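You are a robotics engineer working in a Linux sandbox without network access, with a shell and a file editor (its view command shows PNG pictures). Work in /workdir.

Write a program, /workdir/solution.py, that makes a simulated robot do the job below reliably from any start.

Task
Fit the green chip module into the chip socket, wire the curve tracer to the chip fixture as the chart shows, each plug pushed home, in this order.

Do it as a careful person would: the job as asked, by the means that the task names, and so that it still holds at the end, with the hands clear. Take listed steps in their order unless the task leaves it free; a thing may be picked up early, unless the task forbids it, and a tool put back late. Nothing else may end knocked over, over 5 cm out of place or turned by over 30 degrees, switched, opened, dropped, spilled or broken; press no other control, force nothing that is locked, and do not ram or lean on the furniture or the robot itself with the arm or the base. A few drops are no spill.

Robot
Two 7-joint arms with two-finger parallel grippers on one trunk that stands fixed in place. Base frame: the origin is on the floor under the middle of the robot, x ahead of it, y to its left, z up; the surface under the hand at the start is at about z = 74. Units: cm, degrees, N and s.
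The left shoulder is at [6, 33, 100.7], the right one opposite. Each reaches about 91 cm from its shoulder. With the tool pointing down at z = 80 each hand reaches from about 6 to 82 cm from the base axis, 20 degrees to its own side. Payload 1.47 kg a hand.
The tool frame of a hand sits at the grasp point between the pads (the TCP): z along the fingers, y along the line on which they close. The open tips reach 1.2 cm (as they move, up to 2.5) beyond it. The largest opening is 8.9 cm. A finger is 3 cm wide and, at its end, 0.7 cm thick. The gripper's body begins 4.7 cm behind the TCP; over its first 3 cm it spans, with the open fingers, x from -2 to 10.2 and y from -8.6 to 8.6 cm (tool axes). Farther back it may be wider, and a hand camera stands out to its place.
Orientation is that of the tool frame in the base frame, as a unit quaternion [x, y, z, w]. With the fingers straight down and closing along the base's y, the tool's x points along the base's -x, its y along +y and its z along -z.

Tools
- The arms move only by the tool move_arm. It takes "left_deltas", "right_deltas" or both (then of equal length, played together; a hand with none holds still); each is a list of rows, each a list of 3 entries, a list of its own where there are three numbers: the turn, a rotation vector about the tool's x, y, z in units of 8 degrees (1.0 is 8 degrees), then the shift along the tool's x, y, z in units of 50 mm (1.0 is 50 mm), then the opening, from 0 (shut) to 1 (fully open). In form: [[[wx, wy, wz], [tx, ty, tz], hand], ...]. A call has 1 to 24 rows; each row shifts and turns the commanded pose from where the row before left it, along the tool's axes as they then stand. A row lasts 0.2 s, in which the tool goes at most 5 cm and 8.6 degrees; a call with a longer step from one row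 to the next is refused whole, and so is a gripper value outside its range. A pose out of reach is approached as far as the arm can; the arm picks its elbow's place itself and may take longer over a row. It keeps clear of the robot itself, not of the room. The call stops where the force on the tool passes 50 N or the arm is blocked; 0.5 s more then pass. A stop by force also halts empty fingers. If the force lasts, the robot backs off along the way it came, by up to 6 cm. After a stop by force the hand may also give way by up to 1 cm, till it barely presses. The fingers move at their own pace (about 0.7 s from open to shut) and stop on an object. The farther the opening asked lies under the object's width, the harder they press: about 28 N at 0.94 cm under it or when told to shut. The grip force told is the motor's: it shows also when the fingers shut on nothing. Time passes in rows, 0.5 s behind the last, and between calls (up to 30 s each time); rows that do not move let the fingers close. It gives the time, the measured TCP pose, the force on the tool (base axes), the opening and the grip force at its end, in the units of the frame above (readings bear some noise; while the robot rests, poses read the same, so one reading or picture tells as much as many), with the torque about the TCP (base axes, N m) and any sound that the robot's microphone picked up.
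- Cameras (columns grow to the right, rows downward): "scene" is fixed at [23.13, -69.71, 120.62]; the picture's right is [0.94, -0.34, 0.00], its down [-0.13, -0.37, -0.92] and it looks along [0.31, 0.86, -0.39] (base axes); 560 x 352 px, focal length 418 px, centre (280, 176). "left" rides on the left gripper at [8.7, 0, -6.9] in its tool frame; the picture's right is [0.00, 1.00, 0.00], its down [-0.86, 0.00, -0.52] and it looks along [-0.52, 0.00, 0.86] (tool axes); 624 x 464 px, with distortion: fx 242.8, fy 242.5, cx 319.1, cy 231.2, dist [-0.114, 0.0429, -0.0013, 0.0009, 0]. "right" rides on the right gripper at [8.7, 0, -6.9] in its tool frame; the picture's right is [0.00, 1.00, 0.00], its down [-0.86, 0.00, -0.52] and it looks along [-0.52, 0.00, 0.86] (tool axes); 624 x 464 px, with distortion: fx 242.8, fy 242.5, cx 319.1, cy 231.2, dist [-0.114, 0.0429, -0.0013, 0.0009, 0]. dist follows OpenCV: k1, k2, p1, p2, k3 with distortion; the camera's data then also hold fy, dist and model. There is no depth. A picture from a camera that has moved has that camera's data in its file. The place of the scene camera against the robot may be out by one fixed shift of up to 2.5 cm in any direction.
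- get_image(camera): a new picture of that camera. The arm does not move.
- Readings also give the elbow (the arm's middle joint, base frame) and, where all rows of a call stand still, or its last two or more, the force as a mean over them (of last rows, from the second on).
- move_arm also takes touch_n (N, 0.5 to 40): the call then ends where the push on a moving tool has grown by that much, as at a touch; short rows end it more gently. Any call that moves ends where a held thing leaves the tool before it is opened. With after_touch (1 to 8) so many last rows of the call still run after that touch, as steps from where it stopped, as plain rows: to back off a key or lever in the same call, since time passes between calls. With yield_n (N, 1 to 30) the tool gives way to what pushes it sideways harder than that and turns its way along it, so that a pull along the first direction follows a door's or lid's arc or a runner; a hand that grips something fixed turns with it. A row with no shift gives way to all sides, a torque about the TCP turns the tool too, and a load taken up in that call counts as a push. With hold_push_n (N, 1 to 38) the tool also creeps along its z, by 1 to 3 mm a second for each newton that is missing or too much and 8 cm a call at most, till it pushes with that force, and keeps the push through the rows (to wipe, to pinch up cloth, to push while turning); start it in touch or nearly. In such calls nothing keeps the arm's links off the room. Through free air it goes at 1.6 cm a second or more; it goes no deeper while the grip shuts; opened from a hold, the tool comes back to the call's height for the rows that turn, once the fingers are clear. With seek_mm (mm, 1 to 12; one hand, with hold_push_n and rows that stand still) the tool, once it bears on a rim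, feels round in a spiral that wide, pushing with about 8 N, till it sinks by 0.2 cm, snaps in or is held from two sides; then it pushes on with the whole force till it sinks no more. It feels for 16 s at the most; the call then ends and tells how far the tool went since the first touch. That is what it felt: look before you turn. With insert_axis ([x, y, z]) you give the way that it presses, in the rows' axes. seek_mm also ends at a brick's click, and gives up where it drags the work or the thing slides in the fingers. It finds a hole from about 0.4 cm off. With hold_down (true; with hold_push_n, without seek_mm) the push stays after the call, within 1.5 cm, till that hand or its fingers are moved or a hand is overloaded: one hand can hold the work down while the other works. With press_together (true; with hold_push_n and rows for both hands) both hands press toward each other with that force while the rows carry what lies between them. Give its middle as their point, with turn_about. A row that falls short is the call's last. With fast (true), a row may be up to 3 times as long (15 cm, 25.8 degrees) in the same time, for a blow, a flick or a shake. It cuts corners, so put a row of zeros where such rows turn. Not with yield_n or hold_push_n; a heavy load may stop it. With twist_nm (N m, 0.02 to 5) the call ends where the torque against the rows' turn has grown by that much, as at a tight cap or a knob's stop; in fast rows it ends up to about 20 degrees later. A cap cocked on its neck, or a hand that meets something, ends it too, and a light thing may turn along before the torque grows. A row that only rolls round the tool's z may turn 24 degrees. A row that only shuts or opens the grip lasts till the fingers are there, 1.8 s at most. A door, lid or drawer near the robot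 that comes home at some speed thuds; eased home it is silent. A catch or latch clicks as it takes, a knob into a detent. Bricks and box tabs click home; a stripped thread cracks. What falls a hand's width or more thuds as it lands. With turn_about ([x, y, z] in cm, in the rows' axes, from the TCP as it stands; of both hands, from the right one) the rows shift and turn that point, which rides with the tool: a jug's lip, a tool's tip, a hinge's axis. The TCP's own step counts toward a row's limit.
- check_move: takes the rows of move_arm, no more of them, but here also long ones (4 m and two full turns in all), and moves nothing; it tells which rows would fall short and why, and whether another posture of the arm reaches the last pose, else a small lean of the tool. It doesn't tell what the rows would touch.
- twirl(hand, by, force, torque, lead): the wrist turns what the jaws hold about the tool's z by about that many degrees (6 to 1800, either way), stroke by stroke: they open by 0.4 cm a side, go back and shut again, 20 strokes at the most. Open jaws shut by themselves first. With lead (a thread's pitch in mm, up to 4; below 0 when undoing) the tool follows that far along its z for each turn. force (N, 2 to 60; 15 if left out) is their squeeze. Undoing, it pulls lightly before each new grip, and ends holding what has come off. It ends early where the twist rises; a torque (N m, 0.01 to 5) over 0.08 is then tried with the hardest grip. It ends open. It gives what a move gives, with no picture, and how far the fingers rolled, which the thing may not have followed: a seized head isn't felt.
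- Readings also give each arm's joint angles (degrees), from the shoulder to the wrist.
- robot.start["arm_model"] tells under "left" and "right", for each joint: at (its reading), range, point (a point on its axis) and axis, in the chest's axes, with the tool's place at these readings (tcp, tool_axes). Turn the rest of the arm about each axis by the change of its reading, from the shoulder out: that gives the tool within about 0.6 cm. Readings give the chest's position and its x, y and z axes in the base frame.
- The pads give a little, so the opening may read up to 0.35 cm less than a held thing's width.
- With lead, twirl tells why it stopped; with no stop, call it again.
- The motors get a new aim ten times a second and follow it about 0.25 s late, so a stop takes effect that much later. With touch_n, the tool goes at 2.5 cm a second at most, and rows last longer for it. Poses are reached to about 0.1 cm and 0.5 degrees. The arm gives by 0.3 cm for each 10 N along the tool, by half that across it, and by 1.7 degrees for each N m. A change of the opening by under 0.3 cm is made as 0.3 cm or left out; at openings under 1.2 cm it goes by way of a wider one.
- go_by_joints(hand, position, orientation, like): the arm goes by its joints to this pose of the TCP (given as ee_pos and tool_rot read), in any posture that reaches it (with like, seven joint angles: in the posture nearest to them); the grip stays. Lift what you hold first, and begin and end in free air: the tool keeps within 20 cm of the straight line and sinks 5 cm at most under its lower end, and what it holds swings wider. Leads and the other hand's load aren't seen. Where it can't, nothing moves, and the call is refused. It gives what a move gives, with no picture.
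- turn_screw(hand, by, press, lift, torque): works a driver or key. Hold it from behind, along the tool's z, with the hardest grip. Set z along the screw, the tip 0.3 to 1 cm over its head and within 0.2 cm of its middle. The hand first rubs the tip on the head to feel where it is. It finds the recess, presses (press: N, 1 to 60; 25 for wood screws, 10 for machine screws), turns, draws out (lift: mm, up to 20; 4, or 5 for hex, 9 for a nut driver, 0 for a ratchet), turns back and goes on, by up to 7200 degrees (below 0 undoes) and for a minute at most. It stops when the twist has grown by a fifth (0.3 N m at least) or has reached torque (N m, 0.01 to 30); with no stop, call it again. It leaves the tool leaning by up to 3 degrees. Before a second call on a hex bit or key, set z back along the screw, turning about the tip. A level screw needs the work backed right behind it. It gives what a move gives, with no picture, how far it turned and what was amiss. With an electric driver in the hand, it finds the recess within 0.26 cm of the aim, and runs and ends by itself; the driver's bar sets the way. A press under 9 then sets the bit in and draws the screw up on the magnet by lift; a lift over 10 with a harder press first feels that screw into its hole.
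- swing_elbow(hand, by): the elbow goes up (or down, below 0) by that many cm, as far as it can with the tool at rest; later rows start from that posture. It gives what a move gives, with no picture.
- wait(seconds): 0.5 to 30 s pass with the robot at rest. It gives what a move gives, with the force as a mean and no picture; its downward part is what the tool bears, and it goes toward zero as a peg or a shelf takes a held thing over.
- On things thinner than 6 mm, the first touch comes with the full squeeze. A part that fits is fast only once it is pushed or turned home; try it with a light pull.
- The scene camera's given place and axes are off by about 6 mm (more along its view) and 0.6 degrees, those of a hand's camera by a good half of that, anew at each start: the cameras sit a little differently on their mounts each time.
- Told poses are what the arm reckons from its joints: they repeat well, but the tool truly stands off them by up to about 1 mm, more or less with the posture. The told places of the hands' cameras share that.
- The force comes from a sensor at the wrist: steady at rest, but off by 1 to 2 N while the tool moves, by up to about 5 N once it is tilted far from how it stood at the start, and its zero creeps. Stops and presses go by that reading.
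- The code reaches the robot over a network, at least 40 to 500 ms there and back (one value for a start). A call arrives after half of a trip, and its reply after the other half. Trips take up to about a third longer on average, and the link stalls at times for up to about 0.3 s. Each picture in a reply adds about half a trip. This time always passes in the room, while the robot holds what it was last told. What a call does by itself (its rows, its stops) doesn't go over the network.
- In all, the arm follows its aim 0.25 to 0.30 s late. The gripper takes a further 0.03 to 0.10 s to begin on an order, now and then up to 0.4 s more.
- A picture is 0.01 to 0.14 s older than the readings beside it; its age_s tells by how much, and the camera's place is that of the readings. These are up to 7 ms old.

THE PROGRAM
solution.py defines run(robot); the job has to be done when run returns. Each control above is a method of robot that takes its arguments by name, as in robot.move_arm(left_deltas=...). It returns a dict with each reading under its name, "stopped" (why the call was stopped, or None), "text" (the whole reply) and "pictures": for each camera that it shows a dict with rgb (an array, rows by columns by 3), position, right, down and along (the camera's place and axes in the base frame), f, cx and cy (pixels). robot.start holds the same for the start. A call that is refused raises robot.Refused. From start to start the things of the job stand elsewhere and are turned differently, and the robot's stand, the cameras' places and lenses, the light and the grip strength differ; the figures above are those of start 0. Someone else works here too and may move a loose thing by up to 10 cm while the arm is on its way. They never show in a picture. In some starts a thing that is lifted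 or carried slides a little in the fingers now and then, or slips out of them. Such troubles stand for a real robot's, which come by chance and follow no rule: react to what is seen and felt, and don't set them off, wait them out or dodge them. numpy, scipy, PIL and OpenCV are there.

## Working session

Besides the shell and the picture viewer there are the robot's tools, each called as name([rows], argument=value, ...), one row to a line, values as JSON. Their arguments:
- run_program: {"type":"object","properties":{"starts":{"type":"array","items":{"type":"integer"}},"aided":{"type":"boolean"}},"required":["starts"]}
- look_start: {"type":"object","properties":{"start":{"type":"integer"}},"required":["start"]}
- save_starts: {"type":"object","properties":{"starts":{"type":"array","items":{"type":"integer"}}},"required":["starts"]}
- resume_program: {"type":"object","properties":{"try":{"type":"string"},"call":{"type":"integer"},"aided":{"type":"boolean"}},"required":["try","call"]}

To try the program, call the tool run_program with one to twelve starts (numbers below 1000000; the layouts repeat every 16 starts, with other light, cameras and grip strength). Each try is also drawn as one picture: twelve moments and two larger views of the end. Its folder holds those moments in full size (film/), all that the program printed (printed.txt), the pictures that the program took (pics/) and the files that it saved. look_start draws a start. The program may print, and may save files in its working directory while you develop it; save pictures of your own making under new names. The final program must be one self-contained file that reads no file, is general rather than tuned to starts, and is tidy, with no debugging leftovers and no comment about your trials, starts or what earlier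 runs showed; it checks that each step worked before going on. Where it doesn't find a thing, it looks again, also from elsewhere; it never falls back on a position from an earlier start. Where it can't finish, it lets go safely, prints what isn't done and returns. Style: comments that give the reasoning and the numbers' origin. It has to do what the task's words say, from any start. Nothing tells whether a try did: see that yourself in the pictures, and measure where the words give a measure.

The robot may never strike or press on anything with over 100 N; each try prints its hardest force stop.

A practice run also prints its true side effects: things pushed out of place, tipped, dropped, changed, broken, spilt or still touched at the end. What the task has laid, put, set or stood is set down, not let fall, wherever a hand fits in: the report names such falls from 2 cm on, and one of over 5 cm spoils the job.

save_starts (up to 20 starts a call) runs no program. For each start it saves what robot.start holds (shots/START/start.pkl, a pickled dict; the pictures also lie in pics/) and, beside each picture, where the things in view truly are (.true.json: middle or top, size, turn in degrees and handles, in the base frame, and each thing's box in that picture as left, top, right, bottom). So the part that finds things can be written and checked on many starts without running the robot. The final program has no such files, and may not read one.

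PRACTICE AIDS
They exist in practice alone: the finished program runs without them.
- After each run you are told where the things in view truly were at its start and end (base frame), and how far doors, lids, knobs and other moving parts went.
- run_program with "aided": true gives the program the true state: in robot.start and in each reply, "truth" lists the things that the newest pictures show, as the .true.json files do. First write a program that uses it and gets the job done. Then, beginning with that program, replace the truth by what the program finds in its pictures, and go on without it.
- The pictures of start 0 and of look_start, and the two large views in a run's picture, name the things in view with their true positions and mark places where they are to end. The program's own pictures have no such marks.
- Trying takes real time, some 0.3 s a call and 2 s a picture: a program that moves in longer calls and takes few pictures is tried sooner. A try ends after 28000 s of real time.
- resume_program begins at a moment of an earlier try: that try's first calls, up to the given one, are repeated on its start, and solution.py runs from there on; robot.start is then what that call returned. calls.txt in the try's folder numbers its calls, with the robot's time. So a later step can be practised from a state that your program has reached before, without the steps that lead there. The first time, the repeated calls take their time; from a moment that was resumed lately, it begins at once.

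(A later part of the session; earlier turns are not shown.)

```bash
cd /workdir && n=$(grep -n "# sliding" runs/032_start98/log.txt | sed -n 1p | cut -d: -f1); W=260 ./lg 032 98 $((n-12)) $((n+20)); echo ......; n=$(grep -n "# push again" runs/032_start98/log.txt | sed -n 1p | cut -d: -f1); W=230 ./lg 032 98 $((n-22)) $((n+140))
```

```text
267 [400/1694] L feel_along/feel 2  [57.27, 36.88, 80.17] F [-4.0, -1.4, 0.2] w 1.2 j [115, -49, -110, -148]  
268 [401/1699] L twist/work_in/push_home 4  [57.35, 37.23, 80.16] F [-2.1, 0.2, -2.0] w 1.2 j [110, -55, -108, -155]  
269 [402/1708] L twist/work_in/push_home 4  [57.58, 36.55, 80.16] F [-0.7, 1.0, -2.1] w 1.2 j [123, -45, -114, -142]  
270 [404/1717] L twist/work_in/push_home 4  [57.7, 37.24, 80.17] F [-6.2, 0.1, 1.2] w 1.2 j [111, -55, -108, -156]  
271 [405/1726] L twist/work_in/push_home 4  [57.75, 36.55, 80.15] F [-3.7, 0.5, -0.4] w 1.2 j [123, -45, -115, -142]  
272 [407/1735] L twist/work_in/push_home 4  [57.81, 37.23, 80.17] F [-8.1, -0.6, 2.4] w 1.2 j [111, -55, -109, -156]  
273 [408/1742] L twist/work_in/push_home 4  [58.06, 36.51, 80.17] F [1.3, -0.4, -3.6] w 1.2 j [124, -45, -115, -142]  
274 [409/1747] L twist/work_in/push_home 4  [58.1, 37.26, 80.21] F [-7.3, 1.7, 1.8] w 1.2 j [112, -55, -109, -157]  
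275 [411/1758] L twist/work_in/push_home 4  [58.17, 36.53, 80.2] F [-4.7, 1.3, -0.9] w 1.2 j [124, -45, -116, -143]  
276 [412/1765] L twist/work_in/push_home 4  [58.23, 37.24, 80.19] F [-8.4, 1.4, 1.2] w 1.2 j [112, -54, -110, -157]  
277 [414/1773] L twist/work_in/push_home 4  [58.28, 36.53, 80.19] F [-7.8, 1.0, -0.1] w 1.2 j [124, -45, -116, -142]  
278 [415/1780] L twist/work_in/push_home 4  [58.35, 37.26, 80.2] F [-7.9, -1.3, -0.5] w 1.2 j [113, -54, -110, -157]  
  # sliding 1.8781497569671062 [-8.  -1.4  0. ]
279 [416/1788] L twist/push_home/insert 4  [58.33, 37.55, 80.09] F [-0.7, -1.7, -3.3] w 1.2 j [108, -60, -108, -163]  
280 [419/1795] R travel/helping 5  [48.57, -10.25, 99.43] F [-0.2, 0.0, -0.2] w 2.21 j [86, 3, -60, -154]  
281 [421/1801] R unwind/helping/push_home/insert 0  [48.64, -10.17, 99.5] F [-0.2, 0.2, -0.1] w 2.21 j [34, 2, -6, -152]  
282 check right hand would fall short: row 7 (row 7: the arm is stretched; short by 3.0 cm and 0.0 degrees; no clear posture reaches the last pose from here)
283 check every row is in reach
284 [426/1820] R helping/push_home 24  [57.97, 8.02, 94.97] F [-1.7, -2.5, -0.9] w 0.0 j [37, 19, 0, -93]  
285 [428/1826] R helping/push_home 7  [67.46, 26.17, 85.75] F [-1.8, -2.6, -0.9] w 0.0 j [47, 67, -7, -60]  
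286 [430/1831] R helping 6 {'touch_n': 4} [67.58, 26.12, 84.65] F [-1.5, -2.9, -0.4] w 0.0 j [46, 68, -7, -61] STOP 
287 [431/1834] R press/push_home 3  [67.54, 26.15, 84.65] F [-4.2, -5.0, 5.0] w 0.0 j [46, 68, -6, -62]  
288 [432/1837] R press/push_home 3  [67.55, 26.16, 84.65] F [-3.9, -5.4, 9.5] w 0.0 j [46, 68, -5, -63]  
289 [434/1840] R press/push_home 3  [67.54, 26.14, 84.65] F [-5.8, -6.3, 14.3] w 0.0 j [46, 68, -5, -64]  
290 [435/1843] R press/push_home 2  [67.52, 26.13, 84.64] F [-4.8, -6.2, 17.7] w 0.0 j [46, 68, -4, -65]  
291 [436/1847] R press/push_home 2  [67.51, 26.12, 84.64] F [-4.6, -5.6, 19.8] w 0.0 j [45, 68, -4, -65]  
292 [436/1849] R press/push_home 2  [67.5, 26.11, 84.64] F [-3.1, -4.2, 22.4] w 0.0 j [45, 68, -3, -66]  
293 [437/1851] R press/push_home 1  [67.49, 26.11, 84.64] F [-2.6, -3.1, 23.8] w 0.0 j [45, 68, -2, -67]  
294 [438/1854] R press/push_home 1  [67.43, 26.06, 84.64] F [-1.5, -2.8, -0.7] w 0.0 j [45, 67, -1, -68] STOP stops so far: 1 | stopped in row 1 (right hand): the arm was blocked (hand on something outside); the commanded pose is now the measured one
  # held down [ 7.4  -2.51 10.64] [-117.89  -52.54    0.48] [ 0.3 -0.2  0.2]
295 [440/1861] L twist/work_in/push_home 4  [58.37, 37.59, 80.13] F [-8.3, 1.1, 2.7] w 1.2 j [108, -60, -108, -163]  stops so far: 1
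296 [441/1870] L twist/work_in/push_home 4  [58.44, 37.15, 80.2] F [-8.4, -0.1, 1.1] w 1.2 j [113, -54, -110, -155]  heard: snap | stops so far: 1
297 [442/1871] L ease/push_home 1  [58.43, 37.16, 80.19] F [-2.3, -0.9, -1.6] w 1.2 j [113, -54, -110, -155]  stops so far: 1
......
543 [822/3619] R twist/work_in/push_home 4  [58.11, -4.14, 80.34] F [-9.3, 1.9, -2.5] w 1.2 j [-18, 48, 54, -131]  stops so far: 1
544 [824/3624] R twist/work_in/push_home 4  [58.15, -3.4, 80.33] F [-15.5, -1.7, 2.1] w 1.2 j [1, 49, 44, -124]  heard: snap | stops so far: 1
  # home True depth 1.67 [-15.6  -1.8   2.5] [ 0.    0.04 -0.01]
545 [824/3626] R ease/push_home 1  [58.14, -3.41, 80.32] F [-3.4, 3.7, -2.7] w 1.2 j [1, 49, 44, -124]  stops so far: 1
546 [826/3629] R grip/let_go/insert 1  [58.15, -3.42, 80.33] F [0.2, 0.4, 0.3] w 2.21 j [1, 49, 44, -124]  stops so far: 1
547 [828/3631] R travel/inspect/insert 4  [56.22, -8.96, 89.14] F [0.1, 0.7, -0.1] w 2.21 j [-21, 32, 55, -135]  stops so far: 1
548 PIC 75 right inspect/insert/connect
  # inspect chip fixture 4 black 3.3 [60.   -1.98  0.28]
549 [829/3634] L travel/inspect 2  [56.45, 33.48, 88.97] F [0.7, 0.6, -0.7] w 2.21 j [111, -42, -99, -149]  stops so far: 1
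550 PIC 76 left inspect
  # inspect curve tracer 1 yellow 3.8 [60.52 28.45 -0.12]
  # inspect curve tracer 4 black 3.6 [60.52 28.45 -0.12]
  # inspect curve tracer 2 green 3.7 [60.52 28.45 -0.12]
  # inspect curve tracer 3 blue 3.9 [60.52 28.45 -0.12]
  # inspect curve tracer 0 red 3.75 [60.52 28.45 -0.12]
551 [830/3636] L travel/inspect 3  [56.46, 23.4, 89.08] F [0.4, 0.4, -0.4] w 2.21 j [125, -42, -101, -139]  stops so far: 1
552 PIC 77 left inspect
  # inspect curve tracer 1 yellow 4.0 [60.52 28.45 -0.12]
  # inspect curve tracer 4 black 3.95 [60.52 28.45 -0.12]
  # inspect curve tracer 2 green 3.75 [60.52 28.45 -0.12]
  # inspect curve tracer 3 blue 3.8 [60.52 28.45 -0.12]
  # inspect curve tracer 0 red 3.9 [60.52 28.45 -0.12]
  # push again 1 3.8
553 [832/3640] L travel/push_again/inspect 4  [57.86, 32.68, 82.8] F [0.7, -0.1, -0.3] w 2.21 j [120, -47, -109, -146]  stops so far: 1
554 [833/3641] L push_again/inspect 1  [57.76, 32.64, 81.78] F [0.5, 0.4, -0.3] w 2.21 j [120, -47, -110, -145]  stops so far: 1
555 [835/3642] L push_again/inspect 4 {'touch_n': 4} [57.89, 32.65, 80.24] F [0.5, 0.5, -0.3] w 2.21 j [122, -49, -112, -144]  stops so far: 1
556 [836/3646] L grip/push_again/inspect 1  [57.87, 32.65, 80.23] F [0.3, 0.3, -0.3] w 1.25 j [122, -49, -112, -144]  stops so far: 1
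557 [837/3650] L twist/work_in/push_home 4  [57.86, 33.05, 80.2] F [-4.7, 0.5, 0.0] w 1.25 j [115, -54, -109, -151]  stops so far: 1
558 [838/3657] L twist/work_in/push_home 4  [57.9, 32.32, 80.19] F [-4.4, 1.8, -0.2] w 1.25 j [129, -45, -116, -138]  stops so far: 1
559 [840/3662] L twist/work_in/push_home 4  [57.89, 33.05, 80.2] F [-6.9, 0.3, 0.1] w 1.25 j [115, -54, -109, -152]  stops so far: 1
560 [841/3667] L twist/work_in/push_home 4  [57.93, 32.31, 80.19] F [-6.7, 0.4, 0.5] w 1.25 j [129, -45, -116, -138]  stops so far: 1
561 [842/3672] L twist/work_in/push_home 4  [57.95, 33.06, 80.16] F [-3.9, -0.6, -0.2] w 1.25 j [115, -54, -109, -151]  stops so far: 1
562 [844/3677] L twist/work_in/push_home 4  [57.96, 32.33, 80.19] F [-9.3, 0.9, 1.1] w 1.25 j [129, -45, -116, -138]  stops so far: 1
563 [845/3683] L twist/work_in/push_home 4  [57.97, 33.04, 80.17] F [-8.6, 1.6, -0.2] w 1.25 j [116, -53, -110, -152]  stops so far: 1
564 [847/3688] L twist/work_in/push_home 4  [57.96, 32.32, 80.18] F [-6.3, 0.1, -0.4] w 1.25 j [129, -45, -116, -138]  stops so far: 1
565 [848/3698] L twist/work_in/push_home 4  [57.97, 33.04, 80.23] F [-10.3, 1.3, 1.5] w 1.25 j [116, -53, -110, -152]  stops so far: 1
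566 [849/3703] L twist/work_in/push_home 4  [58.0, 32.32, 80.21] F [-8.1, 0.4, -0.4] w 1.25 j [129, -45, -116, -138]  stops so far: 1
567 [851/3708] L twist/work_in/push_home 4  [57.96, 33.05, 80.19] F [-8.6, 0.7, -0.1] w 1.25 j [116, -53, -110, -152]  stops so far: 1
568 [852/3713] L twist/work_in/push_home 4  [58.0, 32.35, 80.19] F [-11.0, -0.1, 0.5] w 1.25 j [129, -44, -116, -139]  stops so far: 1
569 [854/3718] L twist/work_in/push_home 4  [57.95, 33.03, 80.2] F [-8.2, 0.3, -0.2] w 1.25 j [116, -52, -110, -152]  stops so far: 1
570 [855/3723] L twist/work_in/push_home 4  [57.97, 32.36, 80.2] F [-11.0, 0.3, 0.6] w 1.25 j [129, -44, -116, -139]  stops so far: 1
571 [856/3727] L twist/work_in/push_home 4  [57.97, 33.05, 80.19] F [-11.2, 1.2, -0.2] w 1.25 j [116, -52, -110, -152]  stops so far: 1
572 [858/3733] L twist/work_in/push_home 4  [57.98, 32.32, 80.21] F [-10.8, 0.9, 0.9] w 1.25 j [129, -44, -116, -139]  stops so far: 1
573 [859/3737] L twist/work_in/push_home 4  [57.96, 33.05, 80.19] F [-10.2, 0.0, -0.2] w 1.25 j [116, -52, -110, -152]  stops so far: 1
574 [860/3742] L twist/work_in/push_home 4  [57.97, 32.32, 80.21] F [-12.1, 0.6, -0.2] w 1.25 j [130, -44, -117, -139]  stops so far: 1
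575 [862/3748] L twist/work_in/push_home 4  [57.99, 33.08, 80.19] F [-16.0, 1.6, 0.9] w 1.25 j [116, -52, -110, -153]  stops so far: 1
576 [863/3753] L twist/work_in/push_home 4  [57.98, 32.33, 80.2] F [-12.1, 0.3, -0.5] w 1.25 j [130, -43, -118, -139]  stops so far: 1
577 [865/3758] L twist/work_in/push_home 4  [57.98, 33.04, 80.19] F [-12.8, 0.4, -0.2] w 1.25 j [116, -52, -111, -152]  stops so far: 1
578 [866/3763] L twist/work_in/push_home 4  [57.98, 32.31, 80.19] F [-12.1, 0.8, -0.5] w 1.25 j [130, -43, -118, -139]  stops so far: 1
579 [867/3769] L twist/work_in/push_home 4  [57.99, 33.05, 80.22] F [-15.5, 1.1, 0.9] w 1.25 j [116, -52, -111, -153]  stops so far: 1
580 [869/3775] L twist/work_in/push_home 4  [57.96, 32.32, 80.19] F [-15.6, 0.4, 0.5] w 1.25 j [130, -43, -118, -139]  stops so far: 1
581 [870/3780] L twist/work_in/push_home 4  [58.01, 33.05, 80.21] F [-13.1, 0.2, -0.4] w 1.25 j [116, -52, -111, -153]  stops so far: 1
  # sliding 1.0724680202653432 [-13.6  -0.3  -0.1]
582 [872/3786] L twist/push_home/push_again 4  [57.95, 33.38, 80.08] F [-7.7, 0.1, -0.4] w 1.25 j [111, -57, -109, -160]  stops so far: 1
583 [873/3788] R travel/helping 3  [49.12, -10.03, 99.55] F [0.4, 0.0, -0.4] w 2.21 j [-42, 8, 73, -145]  stops so far: 1
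584 [875/3792] R unwind/helping/push_home/push_again 0  [49.04, -10.02, 99.52] F [-0.2, 0.1, -0.1] w 2.21 j [14, 3, 15, -151]  stops so far: 1
585 check every row is in reach
586 [880/3802] R helping/push_home 24  [63.93, 14.72, 92.52] F [-1.5, -2.6, -1.6] w 0.0 j [26, 40, 10, -89]  stops so far: 1
587 [882/3805] R helping/push_home 4  [68.29, 21.75, 85.83] F [-1.4, -1.8, -1.6] w 0.0 j [32, 66, 8, -79]  stops so far: 1
588 [884/3808] R helping 6 {'touch_n': 4} [68.35, 21.74, 84.76] F [-1.4, -2.4, -0.8] w 0.0 j [32, 67, 9, -80] STOP stops so far: 1
589 [884/3810] R press/push_home 2  [68.37, 21.78, 84.75] F [-2.8, -4.0, 4.9] w 0.0 j [32, 67, 9, -80]  stops so far: 1
590 [886/3811] R press/push_home 2  [68.36, 21.76, 84.75] F [-5.3, -4.9, 10.3] w 0.0 j [31, 67, 10, -81]  stops so far: 1
591 [886/3813] R press/push_home 2  [68.35, 21.75, 84.75] F [-4.9, -5.4, 15.0] w 0.0 j [31, 67, 10, -82]  stops so far: 1
592 [888/3815] R press/push_home 2  [68.34, 21.73, 84.74] F [-5.0, -5.0, 18.1] w 0.0 j [31, 66, 11, -82]  stops so far: 1
593 [888/3816] R press/push_home 2  [68.32, 21.72, 84.74] F [-2.4, -1.9, 20.7] w 0.0 j [31, 66, 11, -84]  stops so far: 1
594 [889/3818] R press/push_home 1  [68.32, 21.72, 84.74] F [-4.2, -3.1, 23.8] w 0.0 j [30, 66, 11, -84]  stops so far: 1
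595 [890/3819] R press/push_home 1  [68.32, 21.71, 84.74] F [-3.1, -3.2, 24.4] w 0.0 j [30, 66, 12, -84]  stops so far: 1
596 [891/3821] R press/push_home 1  [68.31, 21.71, 84.74] F [-2.7, -1.9, 25.5] w 0.0 j [30, 66, 12, -84]  stops so far: 1
597 [892/3822] R press/push_home 1  [68.31, 21.7, 84.74] F [-4.7, -3.5, 27.6] w 0.0 j [30, 66, 12, -85]  stops so far: 1
598 [893/3824] R press/push_home 1  [68.32, 21.66, 84.74] F [-1.6, -2.6, -0.4] w 0.0 j [30, 66, 13, -86] STOP stops so far: 2 | stopped in row 1 (right hand): the arm was blocked (hand on something outside); the commanded pose is 
  # held down [ 7.82 -6.77 10.74] [-100.37  -53.04    0.99] [-0.2 -0.8  1.2]
599 [894/3828] L twist/work_in/push_home 4  [57.97, 33.36, 80.12] F [-7.5, 1.9, 3.3] w 1.25 j [112, -58, -109, -160]  stops so far: 2
600 [896/3833] L twist/work_in/push_home 4  [57.99, 32.96, 80.24] F [-9.0, 1.7, 1.9] w 1.25 j [118, -50, -112, -152]  stops so far: 2
601 [897/3839] L twist/work_in/push_home 4  [58.0, 33.39, 80.12] F [-10.4, 0.3, 1.3] w 1.25 j [111, -58, -109, -160]  stops so far: 2
602 [898/3844] L twist/work_in/push_home 4  [57.99, 32.96, 80.22] F [-12.8, 1.5, 2.7] w 1.25 j [118, -50, -112, -152]  stops so far: 2
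603 [900/3850] L twist/work_in/push_home 4  [58.0, 33.37, 80.11] F [-10.9, 0.3, -2.0] w 1.25 j [111, -58, -109, -160]  stops so far: 2
604 [901/3856] L twist/work_in/push_home 4  [57.99, 32.96, 80.22] F [-14.6, 1.4, 1.4] w 1.25 j [118, -50, -112, -151]  stops so far: 2
605 [902/3861] L twist/work_in/push_home 4  [58.02, 33.37, 80.1] F [-15.4, 0.6, 0.4] w 1.25 j [112, -57, -109, -160]  stops so far: 2
606 [904/3868] L twist/work_in/push_home 4  [58.04, 33.01, 80.22] F [-15.4, 2.1, 1.4] w 1.25 j [117, -51, -112, -152]  stops so far: 2
607 [905/3874] L twist/work_in/push_home 4  [58.09, 33.41, 80.13] F [-14.6, 0.1, -1.9] w 1.25 j [112, -57, -109, -160]  stops so far: 2
608 [906/3882] L twist/work_in/push_home 4  [58.24, 33.06, 80.23] F [-17.0, 2.1, 2.2] w 1.25 j [118, -50, -112, -152]  stops so far: 2
609 [908/3888] L twist/work_in/push_home 4  [58.34, 33.51, 80.09] F [-15.2, 1.6, -1.2] w 1.25 j [112, -58, -109, -160]  stops so far: 2
610 [909/3895] L twist/work_in/push_home 4  [58.47, 33.14, 80.2] F [-18.1, 1.9, 1.3] w 1.25 j [118, -50, -113, -152]  stops so far: 2
611 [911/3902] L twist/work_in/push_home 4  [58.62, 33.64, 80.08] F [-15.8, 1.5, -2.0] w 1.25 j [112, -58, -110, -161]  stops so far: 2
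612 [912/3910] L twist/work_in/push_home 4  [58.85, 33.28, 80.22] F [-18.6, 3.3, 1.7] w 1.25 j [119, -51, -113, -152]  stops so far: 2
613 [913/3917] L twist/work_in/push_home 4  [59.12, 33.75, 80.07] F [-14.6, 1.8, -2.2] w 1.25 j [113, -58, -110, -161]  stops so far: 2
614 [914/3919] L ease/push_home 1  [59.11, 33.75, 80.06] F [-5.1, -0.7, -6.0] w 1.25 j [113, -58, -110, -161]  stops so far: 2
615 [920/3932] R helping/push_home 24  [49.01, -9.92, 99.46] F [0.0, 0.4, -0.1] w 0.0 j [8, 9, 18, -133]  stops so far: 2
616 [921/3934] R helping/push_home 4  [49.0, -9.93, 99.43] F [0.0, 0.3, 0.2] w 0.0 j [9, 2, 20, -151]  stops so far: 2
617 [924/3942] R unwind/helping/push_home/push_again 0  [49.06, -10.01, 99.5] F [-0.1, -0.2, 0.3] w 0.0 j [130, -26, -90, -132]  stops so far: 2
  # home False depth 2.20 [-7.2 -1.1 -5.2] [-0.   -0.39 -0.02]
618 [925/3944] L ease/push_home 1  [59.1, 33.75, 80.09] F [-2.5, -0.7, 0.0] w 1.25 j [113, -58, -110, -161]  stops so far: 2
619 [926/3947] L grip/let_go/push_again 1  [59.36, 33.83, 80.39] F [0.7, 0.0, -0.1] w 2.21 j [112, -58, -110, -160]  stops so far: 2
  # push again 3 3.8
620 [928/3948] L travel/push_again/inspect 6  [57.73, 24.33, 82.69] F [0.5, 0.7, -0.2] w 2.21 j [131, -44, -112, -138]  stops so far: 2
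621 [928/3949] L push_again/inspect 1  [57.84, 24.11, 81.84] F [0.6, 0.1, -0.1] w 2.21 j [132, -45, -113, -138]  stops so far: 2
622 [930/3952] L push_again/inspect 4 {'touch_n': 4} [57.85, 24.27, 80.26] F [0.3, 0.3, -0.3] w 2.21 j [134, -46, -116, -138]  stops so far: 2
623 [931/3954] L grip/push_again/inspect 1  [57.81, 24.66, 80.22] F [-0.9, 5.3, 1.4] w 1.25 j [133, -46, -116, -138]  stops so far: 2
624 [932/3960] L twist/work_in/push_home 4  [57.82, 25.05, 80.23] F [-4.8, 3.4, 0.8] w 1.25 j [126, -51, -112, -145]  stops so far: 2
625 [934/3966] L twist/work_in/push_home 4  [57.82, 24.34, 80.24] F [-5.4, 1.8, 0.7] w 1.25 j [141, -43, -120, -133]  stops so far: 2
626 [935/3971] L twist/work_in/push_home 4  [57.86, 25.06, 80.22] F [-4.7, 1.2, -1.2] w 1.25 j [126, -50, -112, -144]  stops so far: 2
627 [936/3975] L twist/work_in/push_home 4  [57.87, 24.33, 80.25] F [-6.0, 1.3, 0.7] w 1.25 j [142, -43, -120, -133]  stops so far: 2
628 [938/3981] L twist/work_in/push_home 4  [57.88, 25.05, 80.21] F [-5.4, 0.5, 0.0] w 1.25 j [126, -50, -113, -145]  stops so far: 2
629 [939/3986] L twist/work_in/push_home 4  [57.93, 24.32, 80.23] F [-8.6, 1.7, 1.8] w 1.25 j [142, -43, -120, -132]  stops so far: 2
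630 [940/3992] L twist/work_in/push_home 4  [57.94, 25.06, 80.23] F [-5.0, -0.8, -1.3] w 1.25 j [126, -50, -113, -145]  stops so far: 2
631 [942/3997] L twist/work_in/push_home 4  [57.97, 24.34, 80.29] F [-9.1, 1.7, 1.5] w 1.25 j [142, -43, -121, -133]  stops so far: 2
632 [943/4002] L twist/work_in/push_home 4  [57.97, 25.02, 80.23] F [-6.5, -1.0, -1.2] w 1.25 j [126, -50, -113, -145]  stops so far: 2
633 [945/4008] L twist/work_in/push_home 4  [57.96, 24.33, 80.27] F [-10.7, 2.4, 1.1] w 1.25 j [142, -43, -121, -133]  stops so far: 2
634 [946/4014] L twist/work_in/push_home 4  [57.97, 25.03, 80.2] F [-7.9, 0.2, -0.7] w 1.25 j [126, -49, -114, -146]  stops so far: 2
635 [948/4022] L twist/work_in/push_home 4  [57.98, 24.32, 80.26] F [-10.3, 1.0, 0.2] w 1.25 j [142, -43, -121, -133]  stops so far: 2
636 [949/4027] L twist/work_in/push_home 4  [57.99, 25.05, 80.22] F [-8.9, -0.2, -0.7] w 1.25 j [126, -49, -114, -146]  stops so far: 2
637 [950/4032] L twist/work_in/push_home 4  [58.0, 24.36, 80.27] F [-13.1, 0.6, 2.6] w 1.25 j [143, -42, -122, -134]  stops so far: 2
638 [952/4038] L twist/work_in/push_home 4  [58.0, 25.03, 80.21] F [-7.4, -1.1, -3.0] w 1.25 j [127, -49, -114, -145]  stops so far: 2
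639 [953/4043] L twist/work_in/push_home 4  [58.0, 24.31, 80.25] F [-16.0, 2.2, 3.6] w 1.25 j [143, -42, -122, -134]  stops so far: 2
640 [955/4048] L twist/work_in/push_home 4  [57.98, 25.05, 80.19] F [-7.2, -0.9, -3.1] w 1.25 j [127, -49, -114, -145]  stops so far: 2
641 [956/4053] L twist/work_in/push_home 4  [58.04, 24.32, 80.24] F [-15.3, 1.5, 3.1] w 1.25 j [143, -42, -122, -134]  stops so far: 2
642 [957/4058] L twist/work_in/push_home 4  [58.04, 25.03, 80.21] F [-8.7, -1.0, -3.4] w 1.25 j [127, -48, -114, -146]  stops so far: 2
643 [959/4064] L twist/work_in/push_home 4  [58.14, 24.28, 80.25] F [-14.5, -0.3, 0.9] w 1.25 j [144, -42, -123, -134]  stops so far: 2
644 [960/4070] L twist/work_in/push_home 4  [58.13, 24.98, 80.18] F [-9.8, -1.1, -2.1] w 1.25 j [127, -48, -114, -146]  stops so far: 2
645 [961/4076] L twist/work_in/push_home 4  [58.13, 24.3, 80.23] F [-17.0, 1.1, 2.2] w 1.25 j [144, -42, -123, -134]  stops so far: 2
646 [963/4083] L twist/work_in/push_home 4  [58.26, 24.91, 80.17] F [-10.3, 0.0, -1.2] w 1.25 j [128, -48, -115, -146]  stops so far: 2
647 [964/4088] L twist/work_in/push_home 4  [58.26, 24.24, 80.21] F [-17.5, 1.0, 2.3] w 1.25 j [144, -42, -122, -134]  stops so far: 2
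648 [966/4094] L twist/work_in/push_home 4  [58.36, 24.86, 80.17] F [-9.2, -1.1, -4.1] w 1.25 j [128, -48, -115, -146]  stops so far: 2
  # sliding 1.4520613293028284 [-9.5 -1.4 -3.8]
649 [967/4099] L twist/push_home/push_again 4  [58.31, 25.21, 80.07] F [-3.9, -1.2, -3.2] w 1.25 j [121, -54, -112, -153]  stops so far: 2
650 [968/4100] R travel/helping 1  [49.05, -10.03, 99.51] F [-0.2, 0.3, 0.2] w 0.0 j [131, -26, -90, -131]  stops so far: 2
651 [971/4107] R unwind/helping/push_home/push_again 0  [49.02, -10.01, 99.46] F [0.3, 0.1, -0.1] w 0.0 j [21, 3, 8, -152]  stops so far: 2
652 check every row is in reach
653 [976/4119] R helping/push_home 24  [68.23, 17.02, 90.67] F [-1.6, -2.8, -1.4] w 0.0 j [29, 53, 6, -84]  stops so far: 2
654 [977/4121] R helping/push_home 2  [68.28, 16.91, 85.88] F [-1.3, -2.1, -1.4] w 0.0 j [28, 57, 8, -89]  stops so far: 2
655 [979/4124] R helping 7 {'touch_n': 4} [68.32, 16.99, 84.74] F [-1.3, -2.1, -0.7] w 0.0 j [28, 58, 9, -89] STOP stops so far: 2
656 [980/4126] R press/push_home 2  [68.32, 17.0, 84.74] F [-2.9, -3.0, 5.1] w 0.0 j [28, 58, 9, -90]  stops so far: 2
657 [981/4128] R press/push_home 3  [68.32, 16.99, 84.74] F [-6.2, -5.5, 11.5] w 0.0 j [27, 59, 9, -90]  stops so far: 2
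658 [982/4130] R press/push_home 2  [68.31, 16.97, 84.74] F [-6.2, -5.8, 16.9] w 0.0 j [27, 58, 10, -91]  stops so far: 2
659 [983/4132] R press/push_home 2  [68.29, 16.96, 84.73] F [-3.3, -2.9, 18.5] w 0.0 j [27, 58, 10, -92]  stops so far: 2
660 [984/4134] R press/push_home 2  [68.28, 16.95, 84.73] F [-4.0, -4.0, 22.3] w 0.0 j [27, 58, 11, -93]  stops so far: 2
661 [985/4135] R press/push_home 1  [68.28, 16.94, 84.73] F [-3.7, -3.1, 23.8] w 0.0 j [26, 58, 11, -93]  stops so far: 2
662 [986/4137] R press/push_home 1  [68.27, 16.94, 84.73] F [-3.2, -3.4, 25.6] w 0.0 j [26, 58, 11, -94]  stops so far: 2
663 [987/4138] R press/push_home 1  [68.29, 16.96, 84.74] F [-2.9, -2.3, 27.1] w 0.0 j [26, 58, 12, -94]  stops so far: 2
  # held down [  7.8  -11.47  10.74] [-100.23  -52.18    1.14] [-1.6 -0.2 28.5]
664 [988/4141] L twist/work_in/push_home 4  [58.35, 25.21, 80.15] F [-5.4, 1.8, 1.5] w 1.2 j [122, -53, -112, -153]  stops so far: 2
665 [989/4146] L twist/work_in/push_home 4  [58.37, 24.81, 80.26] F [-11.1, 2.7, 3.8] w 1.2 j [130, -47, -116, -146]  stops so far: 2
666 [991/4152] L twist/work_in/push_home 4  [58.37, 25.23, 80.14] F [-8.0, 0.4, 0.1] w 1.2 j [122, -53, -113, -154]  stops so far: 2
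667 [992/4157] L twist/work_in/push_home 4  [58.37, 24.79, 80.25] F [-13.9, 2.4, 2.2] w 1.2 j [130, -47, -116, -146]  stops so far: 2
668 [994/4162] L twist/work_in/push_home 4  [58.35, 25.23, 80.09] F [-10.0, -0.3, -1.7] w 1.2 j [122, -54, -112, -154]  stops so far: 2
669 [995/4167] L twist/work_in/push_home 4  [58.37, 24.8, 80.21] F [-15.4, 1.5, 1.8] w 1.25 j [130, -46, -116, -146]  stops so far: 2
670 [996/4172] L twist/work_in/push_home 4  [58.37, 25.23, 80.1] F [-14.5, 1.8, -0.1] w 1.25 j [122, -54, -112, -154]  stops so far: 2
671 [998/4177] L twist/work_in/push_home 4  [58.37, 24.8, 80.24] F [-17.4, 1.5, 0.9] w 1.25 j [130, -46, -117, -146]  stops so far: 2
672 [999/4182] L twist/work_in/push_home 4  [58.34, 25.23, 80.11] F [-15.6, -0.2, -0.6] w 1.25 j [122, -54, -112, -154]  stops so far: 2
673 [1000/4188] L twist/work_in/push_home 4  [58.35, 24.82, 80.21] F [-19.5, 1.7, 2.1] w 1.25 j [130, -46, -117, -146]  stops so far: 2
674 [1002/4193] L twist/work_in/push_home 4  [58.37, 25.22, 80.11] F [-15.9, -0.2, -0.8] w 1.25 j [122, -53, -113, -154]  stops so far: 2
675 [1003/4199] L twist/work_in/push_home 4  [58.39, 24.8, 80.24] F [-21.3, 0.4, 0.7] w 1.25 j [130, -46, -117, -146]  stops so far: 2
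676 [1004/4204] L twist/work_in/push_home 4  [58.39, 25.23, 80.08] F [-20.0, 1.4, 0.0] w 1.25 j [122, -53, -113, -154]  stops so far: 2
677 [1006/4209] L twist/work_in/push_home 4  [58.4, 24.82, 80.2] F [-24.0, 1.4, 2.4] w 1.25 j [130, -46, -117, -146]  stops so far: 2
678 [1007/4214] L twist/work_in/push_home 4  [58.41, 25.23, 80.07] F [-20.8, 0.3, -2.5] w 1.25 j [123, -52, -113, -154]  stops so far: 2
679 [1009/4219] L twist/work_in/push_home 4  [58.42, 24.8, 80.23] F [-27.0, 2.1, 3.2] w 1.25 j [130, -46, -117, -146]  stops so far: 2
680 [1010/4224] L twist/work_in/push_home 4  [58.44, 25.25, 80.08] F [-20.8, -0.2, -3.0] w 1.25 j [123, -52, -114, -155]  stops so far: 2
681 [1011/4229] L twist/work_in/push_home 4  [58.53, 24.84, 80.2] F [-27.5, 0.4, 1.5] w 1.25 j [131, -46, -117, -146]  stops so far: 2
682 [1013/4234] L twist/work_in/push_home 4  [58.57, 25.22, 80.04] F [-23.3, 0.6, -0.6] w 1.25 j [123, -52, -114, -155]  stops so far: 2
683 [1014/4239] L twist/work_in/push_home 4  [58.68, 24.82, 80.2] F [-28.2, 0.5, 1.1] w 1.25 j [131, -46, -118, -147]  stops so far: 2
684 [1016/4244] L twist/work_in/push_home 4  [58.76, 25.19, 80.08] F [-25.8, -0.3, -2.2] w 1.25 j [124, -53, -114, -154]  stops so far: 2
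685 [1017/4250] L twist/work_in/push_home 4  [58.85, 24.79, 80.16] F [-28.8, 0.8, 1.1] w 1.25 j [131, -46, -118, -147]  stops so far: 2
686 [1018/4252] L ease/push_home 1  [58.83, 24.79, 80.13] F [-9.2, -3.7, -7.1] w 1.25 j [131, -46, -118, -146]  stops so far: 2
```

```bash
cd /workdir && n=$(grep -n "# push again" runs/032_start98/log.txt | sed -n 1p | cut -d: -f1); W=200 ./lg 032 98 $((n+140)) | grep -v "twist/work_in\|press/"; cat src/20_boxes.py; grep -n "def stand_out" -A32 src/30_things.py
```

```text
686 [1018/4252] L ease/push_home 1  [58.83, 24.79, 80.13] F [-9.2, -3.7, -7.1] w 1.25 j [131, -46, -118, -146]  stops so far: 2
687 [1023/4262] R helping/push_home 24  [48.99, -10.1, 97.95] F [-0.1, -0.2, -0.2] w 0.0 j [13, 10, 14, -137]  stops so far: 2
688 [1024/4265] R helping/push_home 3  [48.97, -10.09, 97.95] F [0.1, 0.1, -0.1] w 0.0 j [14, 5, 16, -150]  stops so far: 2
689 [1027/4271] R unwind/helping/push_home/push_again 0  [49.04, -10.04, 99.51] F [-0.1, 0.2, 0.1] w 0.0 j [130, -26, -90, -131]  stops so far: 2
  # home False depth 1.95 [-10.8  -3.8  -5.6] [-0.   -0.27  0.03]
690 [1028/4272] L ease/push_home 1  [58.82, 24.78, 80.13] F [-6.5, -1.9, -5.6] w 1.25 j [130, -45, -118, -146]  stops so far: 2
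691 [1029/4275] L grip/let_go/push_again 1  [58.81, 24.77, 80.13] F [0.3, 0.3, -0.4] w 2.21 j [130, -46, -118, -146]  stops so far: 2
692 [1030/4276] R travel/inspect 3  [56.02, -7.85, 89.02] F [0.0, 1.0, 0.5] w 0.0 j [154, -41, -113, -128]  stops so far: 2
693 PIC 78 right inspect
  # inspect chip fixture 1 red 3.3 [60.1  -1.98  0.28]
  # inspect chip fixture 2 yellow 3.45 [60.1  -1.98  0.28]
  # inspect chip fixture 7 green 3.25 [60.1  -1.98  0.28]
  # inspect chip fixture 5 blue 3.3 [60.1  -1.98  0.28]
  # inspect chip fixture 4 black 3.3 [60.1  -1.98  0.28]
694 [1033/4279] L make_way/travel/socket_view 5  [59.0, 28.15, 95.47] F [0.4, -0.1, -0.6] w 2.21 j [116, -35, -100, -154]  stops so far: 2
695 [1034/4280] R travel/socket_view 3  [64.05, -2.02, 95.03] F [0.1, 0.0, 0.2] w 0.0 j [175, -64, -101, -129]  stops so far: 2
696 PIC 79 right socket_view
  # chip seated? 0.7609874 [-0.5  -0.15  0.5 ]
697 [1036/4282] L travel/stand_clear 3  [49.56, 36.67, 99.51] F [0.3, 0.1, -0.4] w 2.21 j [79, -30, -71, -161]  stops so far: 2
698 [1038/4284] R travel/stand_clear 4  [49.15, -10.02, 99.56] F [0.3, 0.5, 0.7] w 0.0 j [136, -54, -77, -114]  stops so far: 2
PRINT Done.
# ---------------------------------------------------------------- colours
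HUES = {"red": 1.0, "yellow": 48.0, "green": 135.0, "blue": 222.0}  # after white balance
COLOURS = ("red", "yellow", "green", "blue", "black")  # the tracer's jacks, left to right


def colour_maps(image, shade=1.0):
    """For each lead colour a map that runs from 0 (not it) to 1 (fully it).

    The plastics are about 0.6 to 0.8 saturated and black reflects a quarter of what the table
    does, so 0.5 falls about where a blurred edge truly lies. `shade` is the local white level.
    """
    hue, saturation, value = cv2.split(cv2.cvtColor(np.ascontiguousarray(image, np.float32),
                                                    cv2.COLOR_RGB2HSV))
    level = value / shade
    strength = np.clip((saturation - 0.1) / 0.48, 0, 1) * np.clip((level - 0.12) / 0.14, 0, 1)
    maps = {name: strength * np.clip((30 - np.abs(wrap(hue - centre))) / 12, 0, 1)
            for name, centre in HUES.items()}
    maps["black"] = np.clip((0.78 - level) / 0.5, 0, 1) * np.clip((0.5 - saturation) / 0.2, 0, 1)
    return maps


# ---------------------------------------------------------------- the two boxes
RING = 0.88  # outer radius of the ring round a jack
JACK_HEIGHT = 4.2  # of the holes' axes, above the table


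class Box:
    """An instrument with a row of jacks on its front. Its frame starts on the table under the
    middle of that face; x runs into the box, y to the left."""

    def __init__(self, name, jacks, pitch, ring_height, size, ring_colours=None):
        self.name, self.ring_colours = name, ring_colours
        self.offsets = ((jacks - 1) / 2 - np.arange(jacks)) * pitch
        self.ring_height = ring_height
        self.depth, self.length, self.height = size
        self.pose = None  # x, y, yaw
        self.plugged = {}  # jack index -> colour of the plug in it

    @property
    def yaw(self):
        return self.pose[2]

    def point(self, x, y, z):
        local = np.stack(np.broadcast_arrays(x, y, z), -1).astype(float)
        return local @ turn("z", self.yaw).T + at_height(self.pose, TABLE)

    def local(self, points):
        return (np.asarray(points) - at_height(self.pose, TABLE)) @ turn("z", self.yaw)

    @property
    def free(self):
        return [index for index in range(len(self.offsets)) if index not in self.plugged]

    def ring(self, index):
        return self.point(0.0, self.offsets[index], self.ring_height)

    def jack(self, index):
        return self.point(0.0, self.offsets[index], JACK_HEIGHT)

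    def distance(self, points):
        reach = np.array([self.depth, self.length, self.height]) / 2
        outside = np.abs(self.local(points) - reach * [1, 0, 1]) - reach
        return np.linalg.norm(np.maximum(outside, 0), axis=-1) + np.minimum(outside.max(-1), 0)

    def ring_image(self, image):
        """A map in which the rings are bright and the panel round them dark."""
        if self.ring_colours is None:
            return image.min(-1)
        return -image.min(-1)


def search_box(view, box):
    """The pose of the box's row of free rings in a picture that faces it, or None."""
    grid = level_patch([62.0, 8.0, TABLE + box.ring_height], 60, 110, 0.2)
    circle = [np.array([0, np.cos(a), np.sin(a)]) for a in np.arange(6) * np.pi / 3]
    on = np.array([view.sample(grid.points + 0.6 * c) for c in circle])
    off = np.array([view.sample(grid.points + 1.2 * c) for c in circle])
    seen = view.sees(grid.points)
    if box.ring_colours is None:
        ring = np.sort(on.min(-1), 0)[1] - np.sort(off.min(-1), 0)[-2]
        scores = [np.clip(ring / 0.25, 0, 1) * seen] * len(box.offsets)
    else:
        ring = np.sort(off.min(-1), 0)[1] - np.sort(on.min(-1), 0)[-2]
        tint = colour_maps(on.mean(0), np.maximum(off.mean((0, -1)), 0.2))
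        scores = [np.clip(ring / 0.12, 0, 1) * np.clip(2 * tint[c], 0, 1) * seen
                  for c in box.ring_colours]
    scores = [cv2.GaussianBlur(cv2.dilate(s.astype(np.float32), disc(3)), (0, 0), 0.8)
              for s in scores]
    best = (0.0, None)
    for yaw in np.arange(-25, 25.1, 1.0):
        total = 0
        for index in box.free:
            shift = heading(yaw + 90)[:2] * box.offsets[index] / grid.step
            total = total + cv2.warpAffine(scores[index], np.c_[np.eye(2), -shift], seen.shape[::-1])
        col, row, value = peak(total / len(box.free))
        if value > best[0]:
            best = (value, np.array([*grid.point(col, row)[:2], yaw]))
    return best[1] if best[0] > 0.45 else None


def find_rings(view, box, reach=0.7):
    """[(jack index, pixel)] of the free rings seen within `reach` of where they are expected."""
    step = 0.04
    across = heading(box.yaw + 90)
    template = Patch([0, 0, 0], across, UP, 2.5, 2.5, step)
    radius = np.hypot(template.u, template.v)
    inner, outer = (radius > 0.42) & (radius < RING), (radius >= RING) & (radius < 1.25)
    kernel = (inner / inner.sum() - outer / outer.sum()).astype(np.float32)
    found = []
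    for index in box.free:
        patch = Patch(box.ring(index), across, UP, 2.5 + 2 * reach, 2.5 + 2 * reach, step)
        image = box.ring_image(view.sample(patch.points))
        response = cv2.matchTemplate(image, kernel, cv2.TM_CCORR)
        col, row, contrast = peak(response)
        if not (0.5 < col < response.shape[1] - 1.5 and 0.5 < row < response.shape[0] - 1.5):
            continue
        window = np.s_[round(row):round(row) + len(kernel), round(col):round(col) + len(kernel)]
        used = inner | outer
        likeness = np.corrcoef(image[window][used], inner[used])[0, 1] if contrast > 0.05 else 0
        if likeness > 0.7 and view.sees(patch.points)[window][radius < 1.1].all():
            centre = patch.point(col + template.half[0], row + template.half[1])
            found.append((index, view.project(centre)))
    return found


def ring_errors(view, box, rings):
    """How far the rings lie from where the box's pose puts them, in units of 0.3 pixels."""
    indices, pixels = zip(*rings)
    return (view.project(box.ring(list(indices))) - pixels).ravel() / 0.3


def relocate_box(view, box):
    """Brings the box's pose up to date from a picture. True if the rings in it agreed."""
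    before = box.pose.copy()
    for reach in (0.6, 1.5):
        rings = find_rings(view, box, reach)
        if not rings:
            continue

        def errors(pose):
            box.pose = pose
            # The old pose only steadies what few rings leave open, the yaw above all.
            return np.r_[ring_errors(view, box, rings), (pose - before) / [1.0, 1.0, 0.7]]

        fit = least_squares(errors, before, loss="soft_l1", f_scale=2.0)
        box.pose = fit.x
        if np.percentile(np.abs(fit.fun[:-3]), 75) < 6:
            return True
        box.pose = before
    return False


# ---------------------------------------------------------------- camera calibration
FINGERTIP = np.array([1.5, 0.0, 2.22])  # the shut fingers' edge nearest the camera, tool frame


def finger_outline(views):
    """Mask and tip pixel of the shut fingers: what stays black while the background changes."""
    light = np.max([v.image.mean(-1) for v in views], 0)
    _, labels = cv2.connectedComponents((light < 0.42).astype(np.uint8), connectivity=4)
    mask = labels == labels[330, round(views[0].centre[0])]
    mask = cv2.morphologyEx(mask.astype(np.uint8), cv2.MORPH_OPEN, np.ones((9, 15), np.uint8))
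    top = np.flatnonzero(mask.any(1))[0]
    middle = round(np.flatnonzero(mask[top + 8]).mean())

    def edge(profile):
        """Where a profile that starts on the finger has risen half way to the background."""
        half = (profile[:3].mean() + np.median(profile[-5:])) / 2
        i = np.argmax(profile > half)
        return i - (profile[i] - half) / (profile[i] - profile[i - 1])

    across = light[top + 4:top + 14].mean(0)
    beside = np.r_[middle - 9:middle - 4, middle + 5:middle + 10]  # the pads leave a notch between
    column = middle + (edge(across[middle:middle + 22]) - edge(across[middle:middle - 22:-1])) / 2
    row = top + 8 - edge(light[top + 8:top - 10:-1][:, beside].mean(1))
    return mask, np.array([column, row])


def calibrate(views, box, tip_point, tip_pixel):
    """Fits the camera's mount and the box's pose to the rings in several pictures.

    The rings from different places fix how the camera is turned; the fingertip (`tip_point`, as
    it stood in the first picture) and the rings' height fix where it sits. The priors are the
    stated spread of the mounts, 0.35 cm and 0.35 degrees. Returns the median miss in pixels.
    """
    mount = views[0].mount
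    for reach in (1.0, 0.5):
        seen = [(v, find_rings(v, box, reach)) for v in views]
        seen = [(v, rings) for v, rings in seen if len(rings) >= 2]
        if len(seen) < 2:
            return np.inf

        def errors(x):
            mount[:], box.pose = x[:6], x[6:9]
            parts = []
            for (view, rings), slack in zip(seen, x[9:].reshape(-1, 3)):
                # The arm truly stands up to 0.1 cm off its reading, differently in each pose.
                view.mount = mount + np.r_[slack, 0, 0, 0]
                parts.append(ring_errors(view, box, rings))
                view.mount = mount
            return np.concatenate(parts + [(views[0].project(tip_point) - tip_pixel) / 0.5,
                                           x[:3] / 0.35, x[3:6] / np.radians(0.35), x[9:] / 0.03])

        fit = least_squares(errors, np.r_[mount, box.pose, np.zeros(3 * len(seen))],
                            loss="soft_l1", f_scale=2.0, x_scale="jac")
        errors(fit.x)
    return 0.3 * np.median(np.abs(fit.fun[:2 * sum(len(rings) for _, rings in seen)]))


def make_boxes():
    """Measured on the equipment: jack count, pitch, rings' height; depth, length and height."""
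    return (Box("curve tracer", 5, 4.2, 4.13, (10.3, 23.8, 7.8), COLOURS),
            Box("chip fixture", 8, 3.3, 4.29, (10.2, 27.5, 8.2)))


118:def stand_out(view, box, index, colour):
119-    """How far the barrel of the plug in a jack stands out from the panel; None without a plug."""
120-    patch = level_patch(box.jack(index) - 3 * heading(box.yaw), 7, 3, 0.05, box.yaw)
121-    own = colour_maps(view.sample(patch.points), 0.8)[colour]
122-    x, y = patch.u[0] - 3, np.abs(patch.v[:, 0])
123-    if own[y < 0.3][:, (x > -2.6) & (x < -1.4)].mean() < 0.6:
124-        return None
125-    # The barrel ends where the colour no longer reaches the sides of the strain relief.
126-    flanks = own[(y > 0.35) & (y < 0.6)].mean(0)
127-    step = np.convolve(flanks, np.repeat([1, -1], 14), "same")
128-    return -x[np.argmax(step * (x > -5.2) * (x < -2.2))]
129-
130-
131-def follow_cord(top, colour, plug):
132-    """Poses a centimetre apart along the cord behind a plug, each heading back toward it."""
133-    pose = np.r_[plug[:2] - 2.0 * heading(plug[2])[:2], plug[2]]
134-    line, path = block(-2.2, -0.3, -0.1, 0.1), []
135-    for _ in range(50):
136-        poses = spread(pose, [0], np.arange(-50, 51, 5))
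137-        # Looking 2 cm ahead, and a liking for straight on, carry the search across other cords.
138-        cover = top.means(top.maps[colour], line, poses)
139-        best = np.argmax(cover - np.abs(poses[:, 2] - pose[2]) / 500)
140-        if cover[best] < 0.25:
141-            break
142-        pose = poses[best] - np.r_[heading(poses[best, 2])[:2], 0]
143-        path.append(pose)
144-    return path
145-
146-
147-def find_chip(top):
148-    """The module's pose (yaw along its long side) in a top view at half its height, or None."""
149-    maps = colour_maps(top.image, local_white(top.image, top.patch.step, 6.0))
150-    green, black = np.clip(1.6 * maps["green"], 0, 1) * top.seen, maps["black"] * top.seen
```

```bash
cd /workdir && ./pv 32 98 76 77 && cat src/10_geometry.py
```

```text
from contextlib import contextmanager
from itertools import cycle, product

import cv2
import numpy as np
from scipy.optimize import least_squares, linear_sum_assignment
from scipy.spatial.transform import Rotation

# ---------------------------------------------------------------- geometry
UP = np.array([0.0, 0.0, 1.0])
DOWN = np.diag([-1.0, 1.0, -1.0])  # tool axes: fingers down, closing along y
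TABLE = 74.0


def turn(axis, degrees):
    return Rotation.from_euler(axis, degrees, degrees=True).as_matrix()


def tool(yaw, pitch=0.0, roll=0.0):
    """Tool axes for a heading. The heading is where the tool's -x points, as does a held pin.

    Pitch swings the fingers toward the heading, roll swings them to its left.
    """
    return turn("z", yaw) @ turn("x", roll) @ turn("y", -pitch) @ DOWN


def heading(yaw):
    return turn("z", yaw)[:, 0]


def bearing(vector):
    return float(np.degrees(np.arctan2(vector[1], vector[0])))


def wrap(degrees, low=-180.0):
    return (degrees - low) % 360.0 + low


def at_height(point, z):
    return np.array([point[0], point[1], z], float)


def disc(diameter):
    size = int(round(diameter)) | 1
    return cv2.getStructuringElement(cv2.MORPH_ELLIPSE, (size, size))


def peak(score):
    """Column and row of a map's maximum, refined by a parabola, and its value."""
    row, col = np.unravel_index(np.argmax(score), score.shape)

    def refine(line, i):
        if not 0 < i < len(line) - 1:
            return float(i)
        a, b, c = line[i - 1:i + 2]
        return i + 0.5 * (a - c) / min(a - 2 * b + c, -1e-9)

    return refine(score[row], col), refine(score[:, col], row), float(score[row, col])


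class View:
    """A hand camera's picture with its pose. `mount` (shift, turn) corrects the told pose."""

    def __init__(self, picture, mount):
        self.rgb, self.mount = picture["rgb"], mount
        self.told_origin = np.array(picture["position"], float)
        self.told_axes = np.array([picture[k] for k in ("right", "down", "along")], float).T
        self.focal = np.array([picture["f"], picture.get("fy", picture["f"])])
        self.centre = np.array([picture["cx"], picture["cy"]])
        self.dist = np.array(picture.get("dist", [0.0] * 5), float)
        self.clear = np.ones(self.rgb.shape[:2], np.float32)  # 0 where the gripper is in the way
        # The table is white and fills most of a picture, so it gives the white balance.
        pixels = self.rgb[:260:3, ::3].reshape(-1, 3).astype(np.float32)
        pale = pixels[pixels.min(1) >= np.percentile(pixels.min(1), 70)]
        self.image = self.rgb.astype(np.float32) / np.median(pale, axis=0)

    @property
    def origin(self):
        return self.told_origin + self.told_axes @ self.mount[:3]

    @property
    def axes(self):
        return self.told_axes @ Rotation.from_rotvec(self.mount[3:]).as_matrix()

    def project(self, points):
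        local = (np.asarray(points) - self.origin) @ self.axes
        depth = np.maximum(local[..., 2], 1e-3)
        x, y = np.clip(local[..., 0] / depth, -3, 3), np.clip(local[..., 1] / depth, -3, 3)
        k1, k2, p1, p2, k3 = self.dist
        r2 = x * x + y * y
        radial = 1 + r2 * (k1 + r2 * (k2 + r2 * k3))
        bent = [x * radial + 2 * p1 * x * y + p2 * (r2 + 2 * x * x),
                y * radial + 2 * p2 * x * y + p1 * (r2 + 2 * y * y)]
        return np.stack(bent, -1) * self.focal + self.centre

    def sample(self, points, image=None):
        """Colours (or values of `image`) at a 2D array of points; 0 outside the picture."""
        pixels = self.project(points).astype(np.float32)
        return cv2.remap(self.image if image is None else image, pixels, None, cv2.INTER_LINEAR)

    def sees(self, points):
        return self.sample(points, self.clear) > 0.99


class Patch:
    """A grid of points on a plane, for looking at that plane head-on in centimetres."""

    def __init__(self, middle, across, down, width, height, step):
        self.across, self.down, self.step = np.asarray(across, float), np.asarray(down, float), step
        self.half = np.array([round(width / 2 / step), round(height / 2 / step)])
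        self.middle = np.asarray(middle, float)
        self.u, self.v = np.meshgrid(*[np.arange(-n, n + 1) * step for n in self.half])
        self.points = self.middle + self.u[..., None] * self.across + self.v[..., None] * self.down

    def point(self, col, row):
        u, v = (np.array([col, row]) - self.half) * self.step
        return self.middle + u * self.across + v * self.down

    def cell(self, points):
        offset = np.asarray(points) - self.middle
        return np.stack([offset @ self.across, offset @ self.down], -1) / self.step + self.half


def level_patch(middle, width, height, step, yaw=0.0):
    return Patch(middle, heading(yaw), heading(yaw + 90), width, height, step)
```

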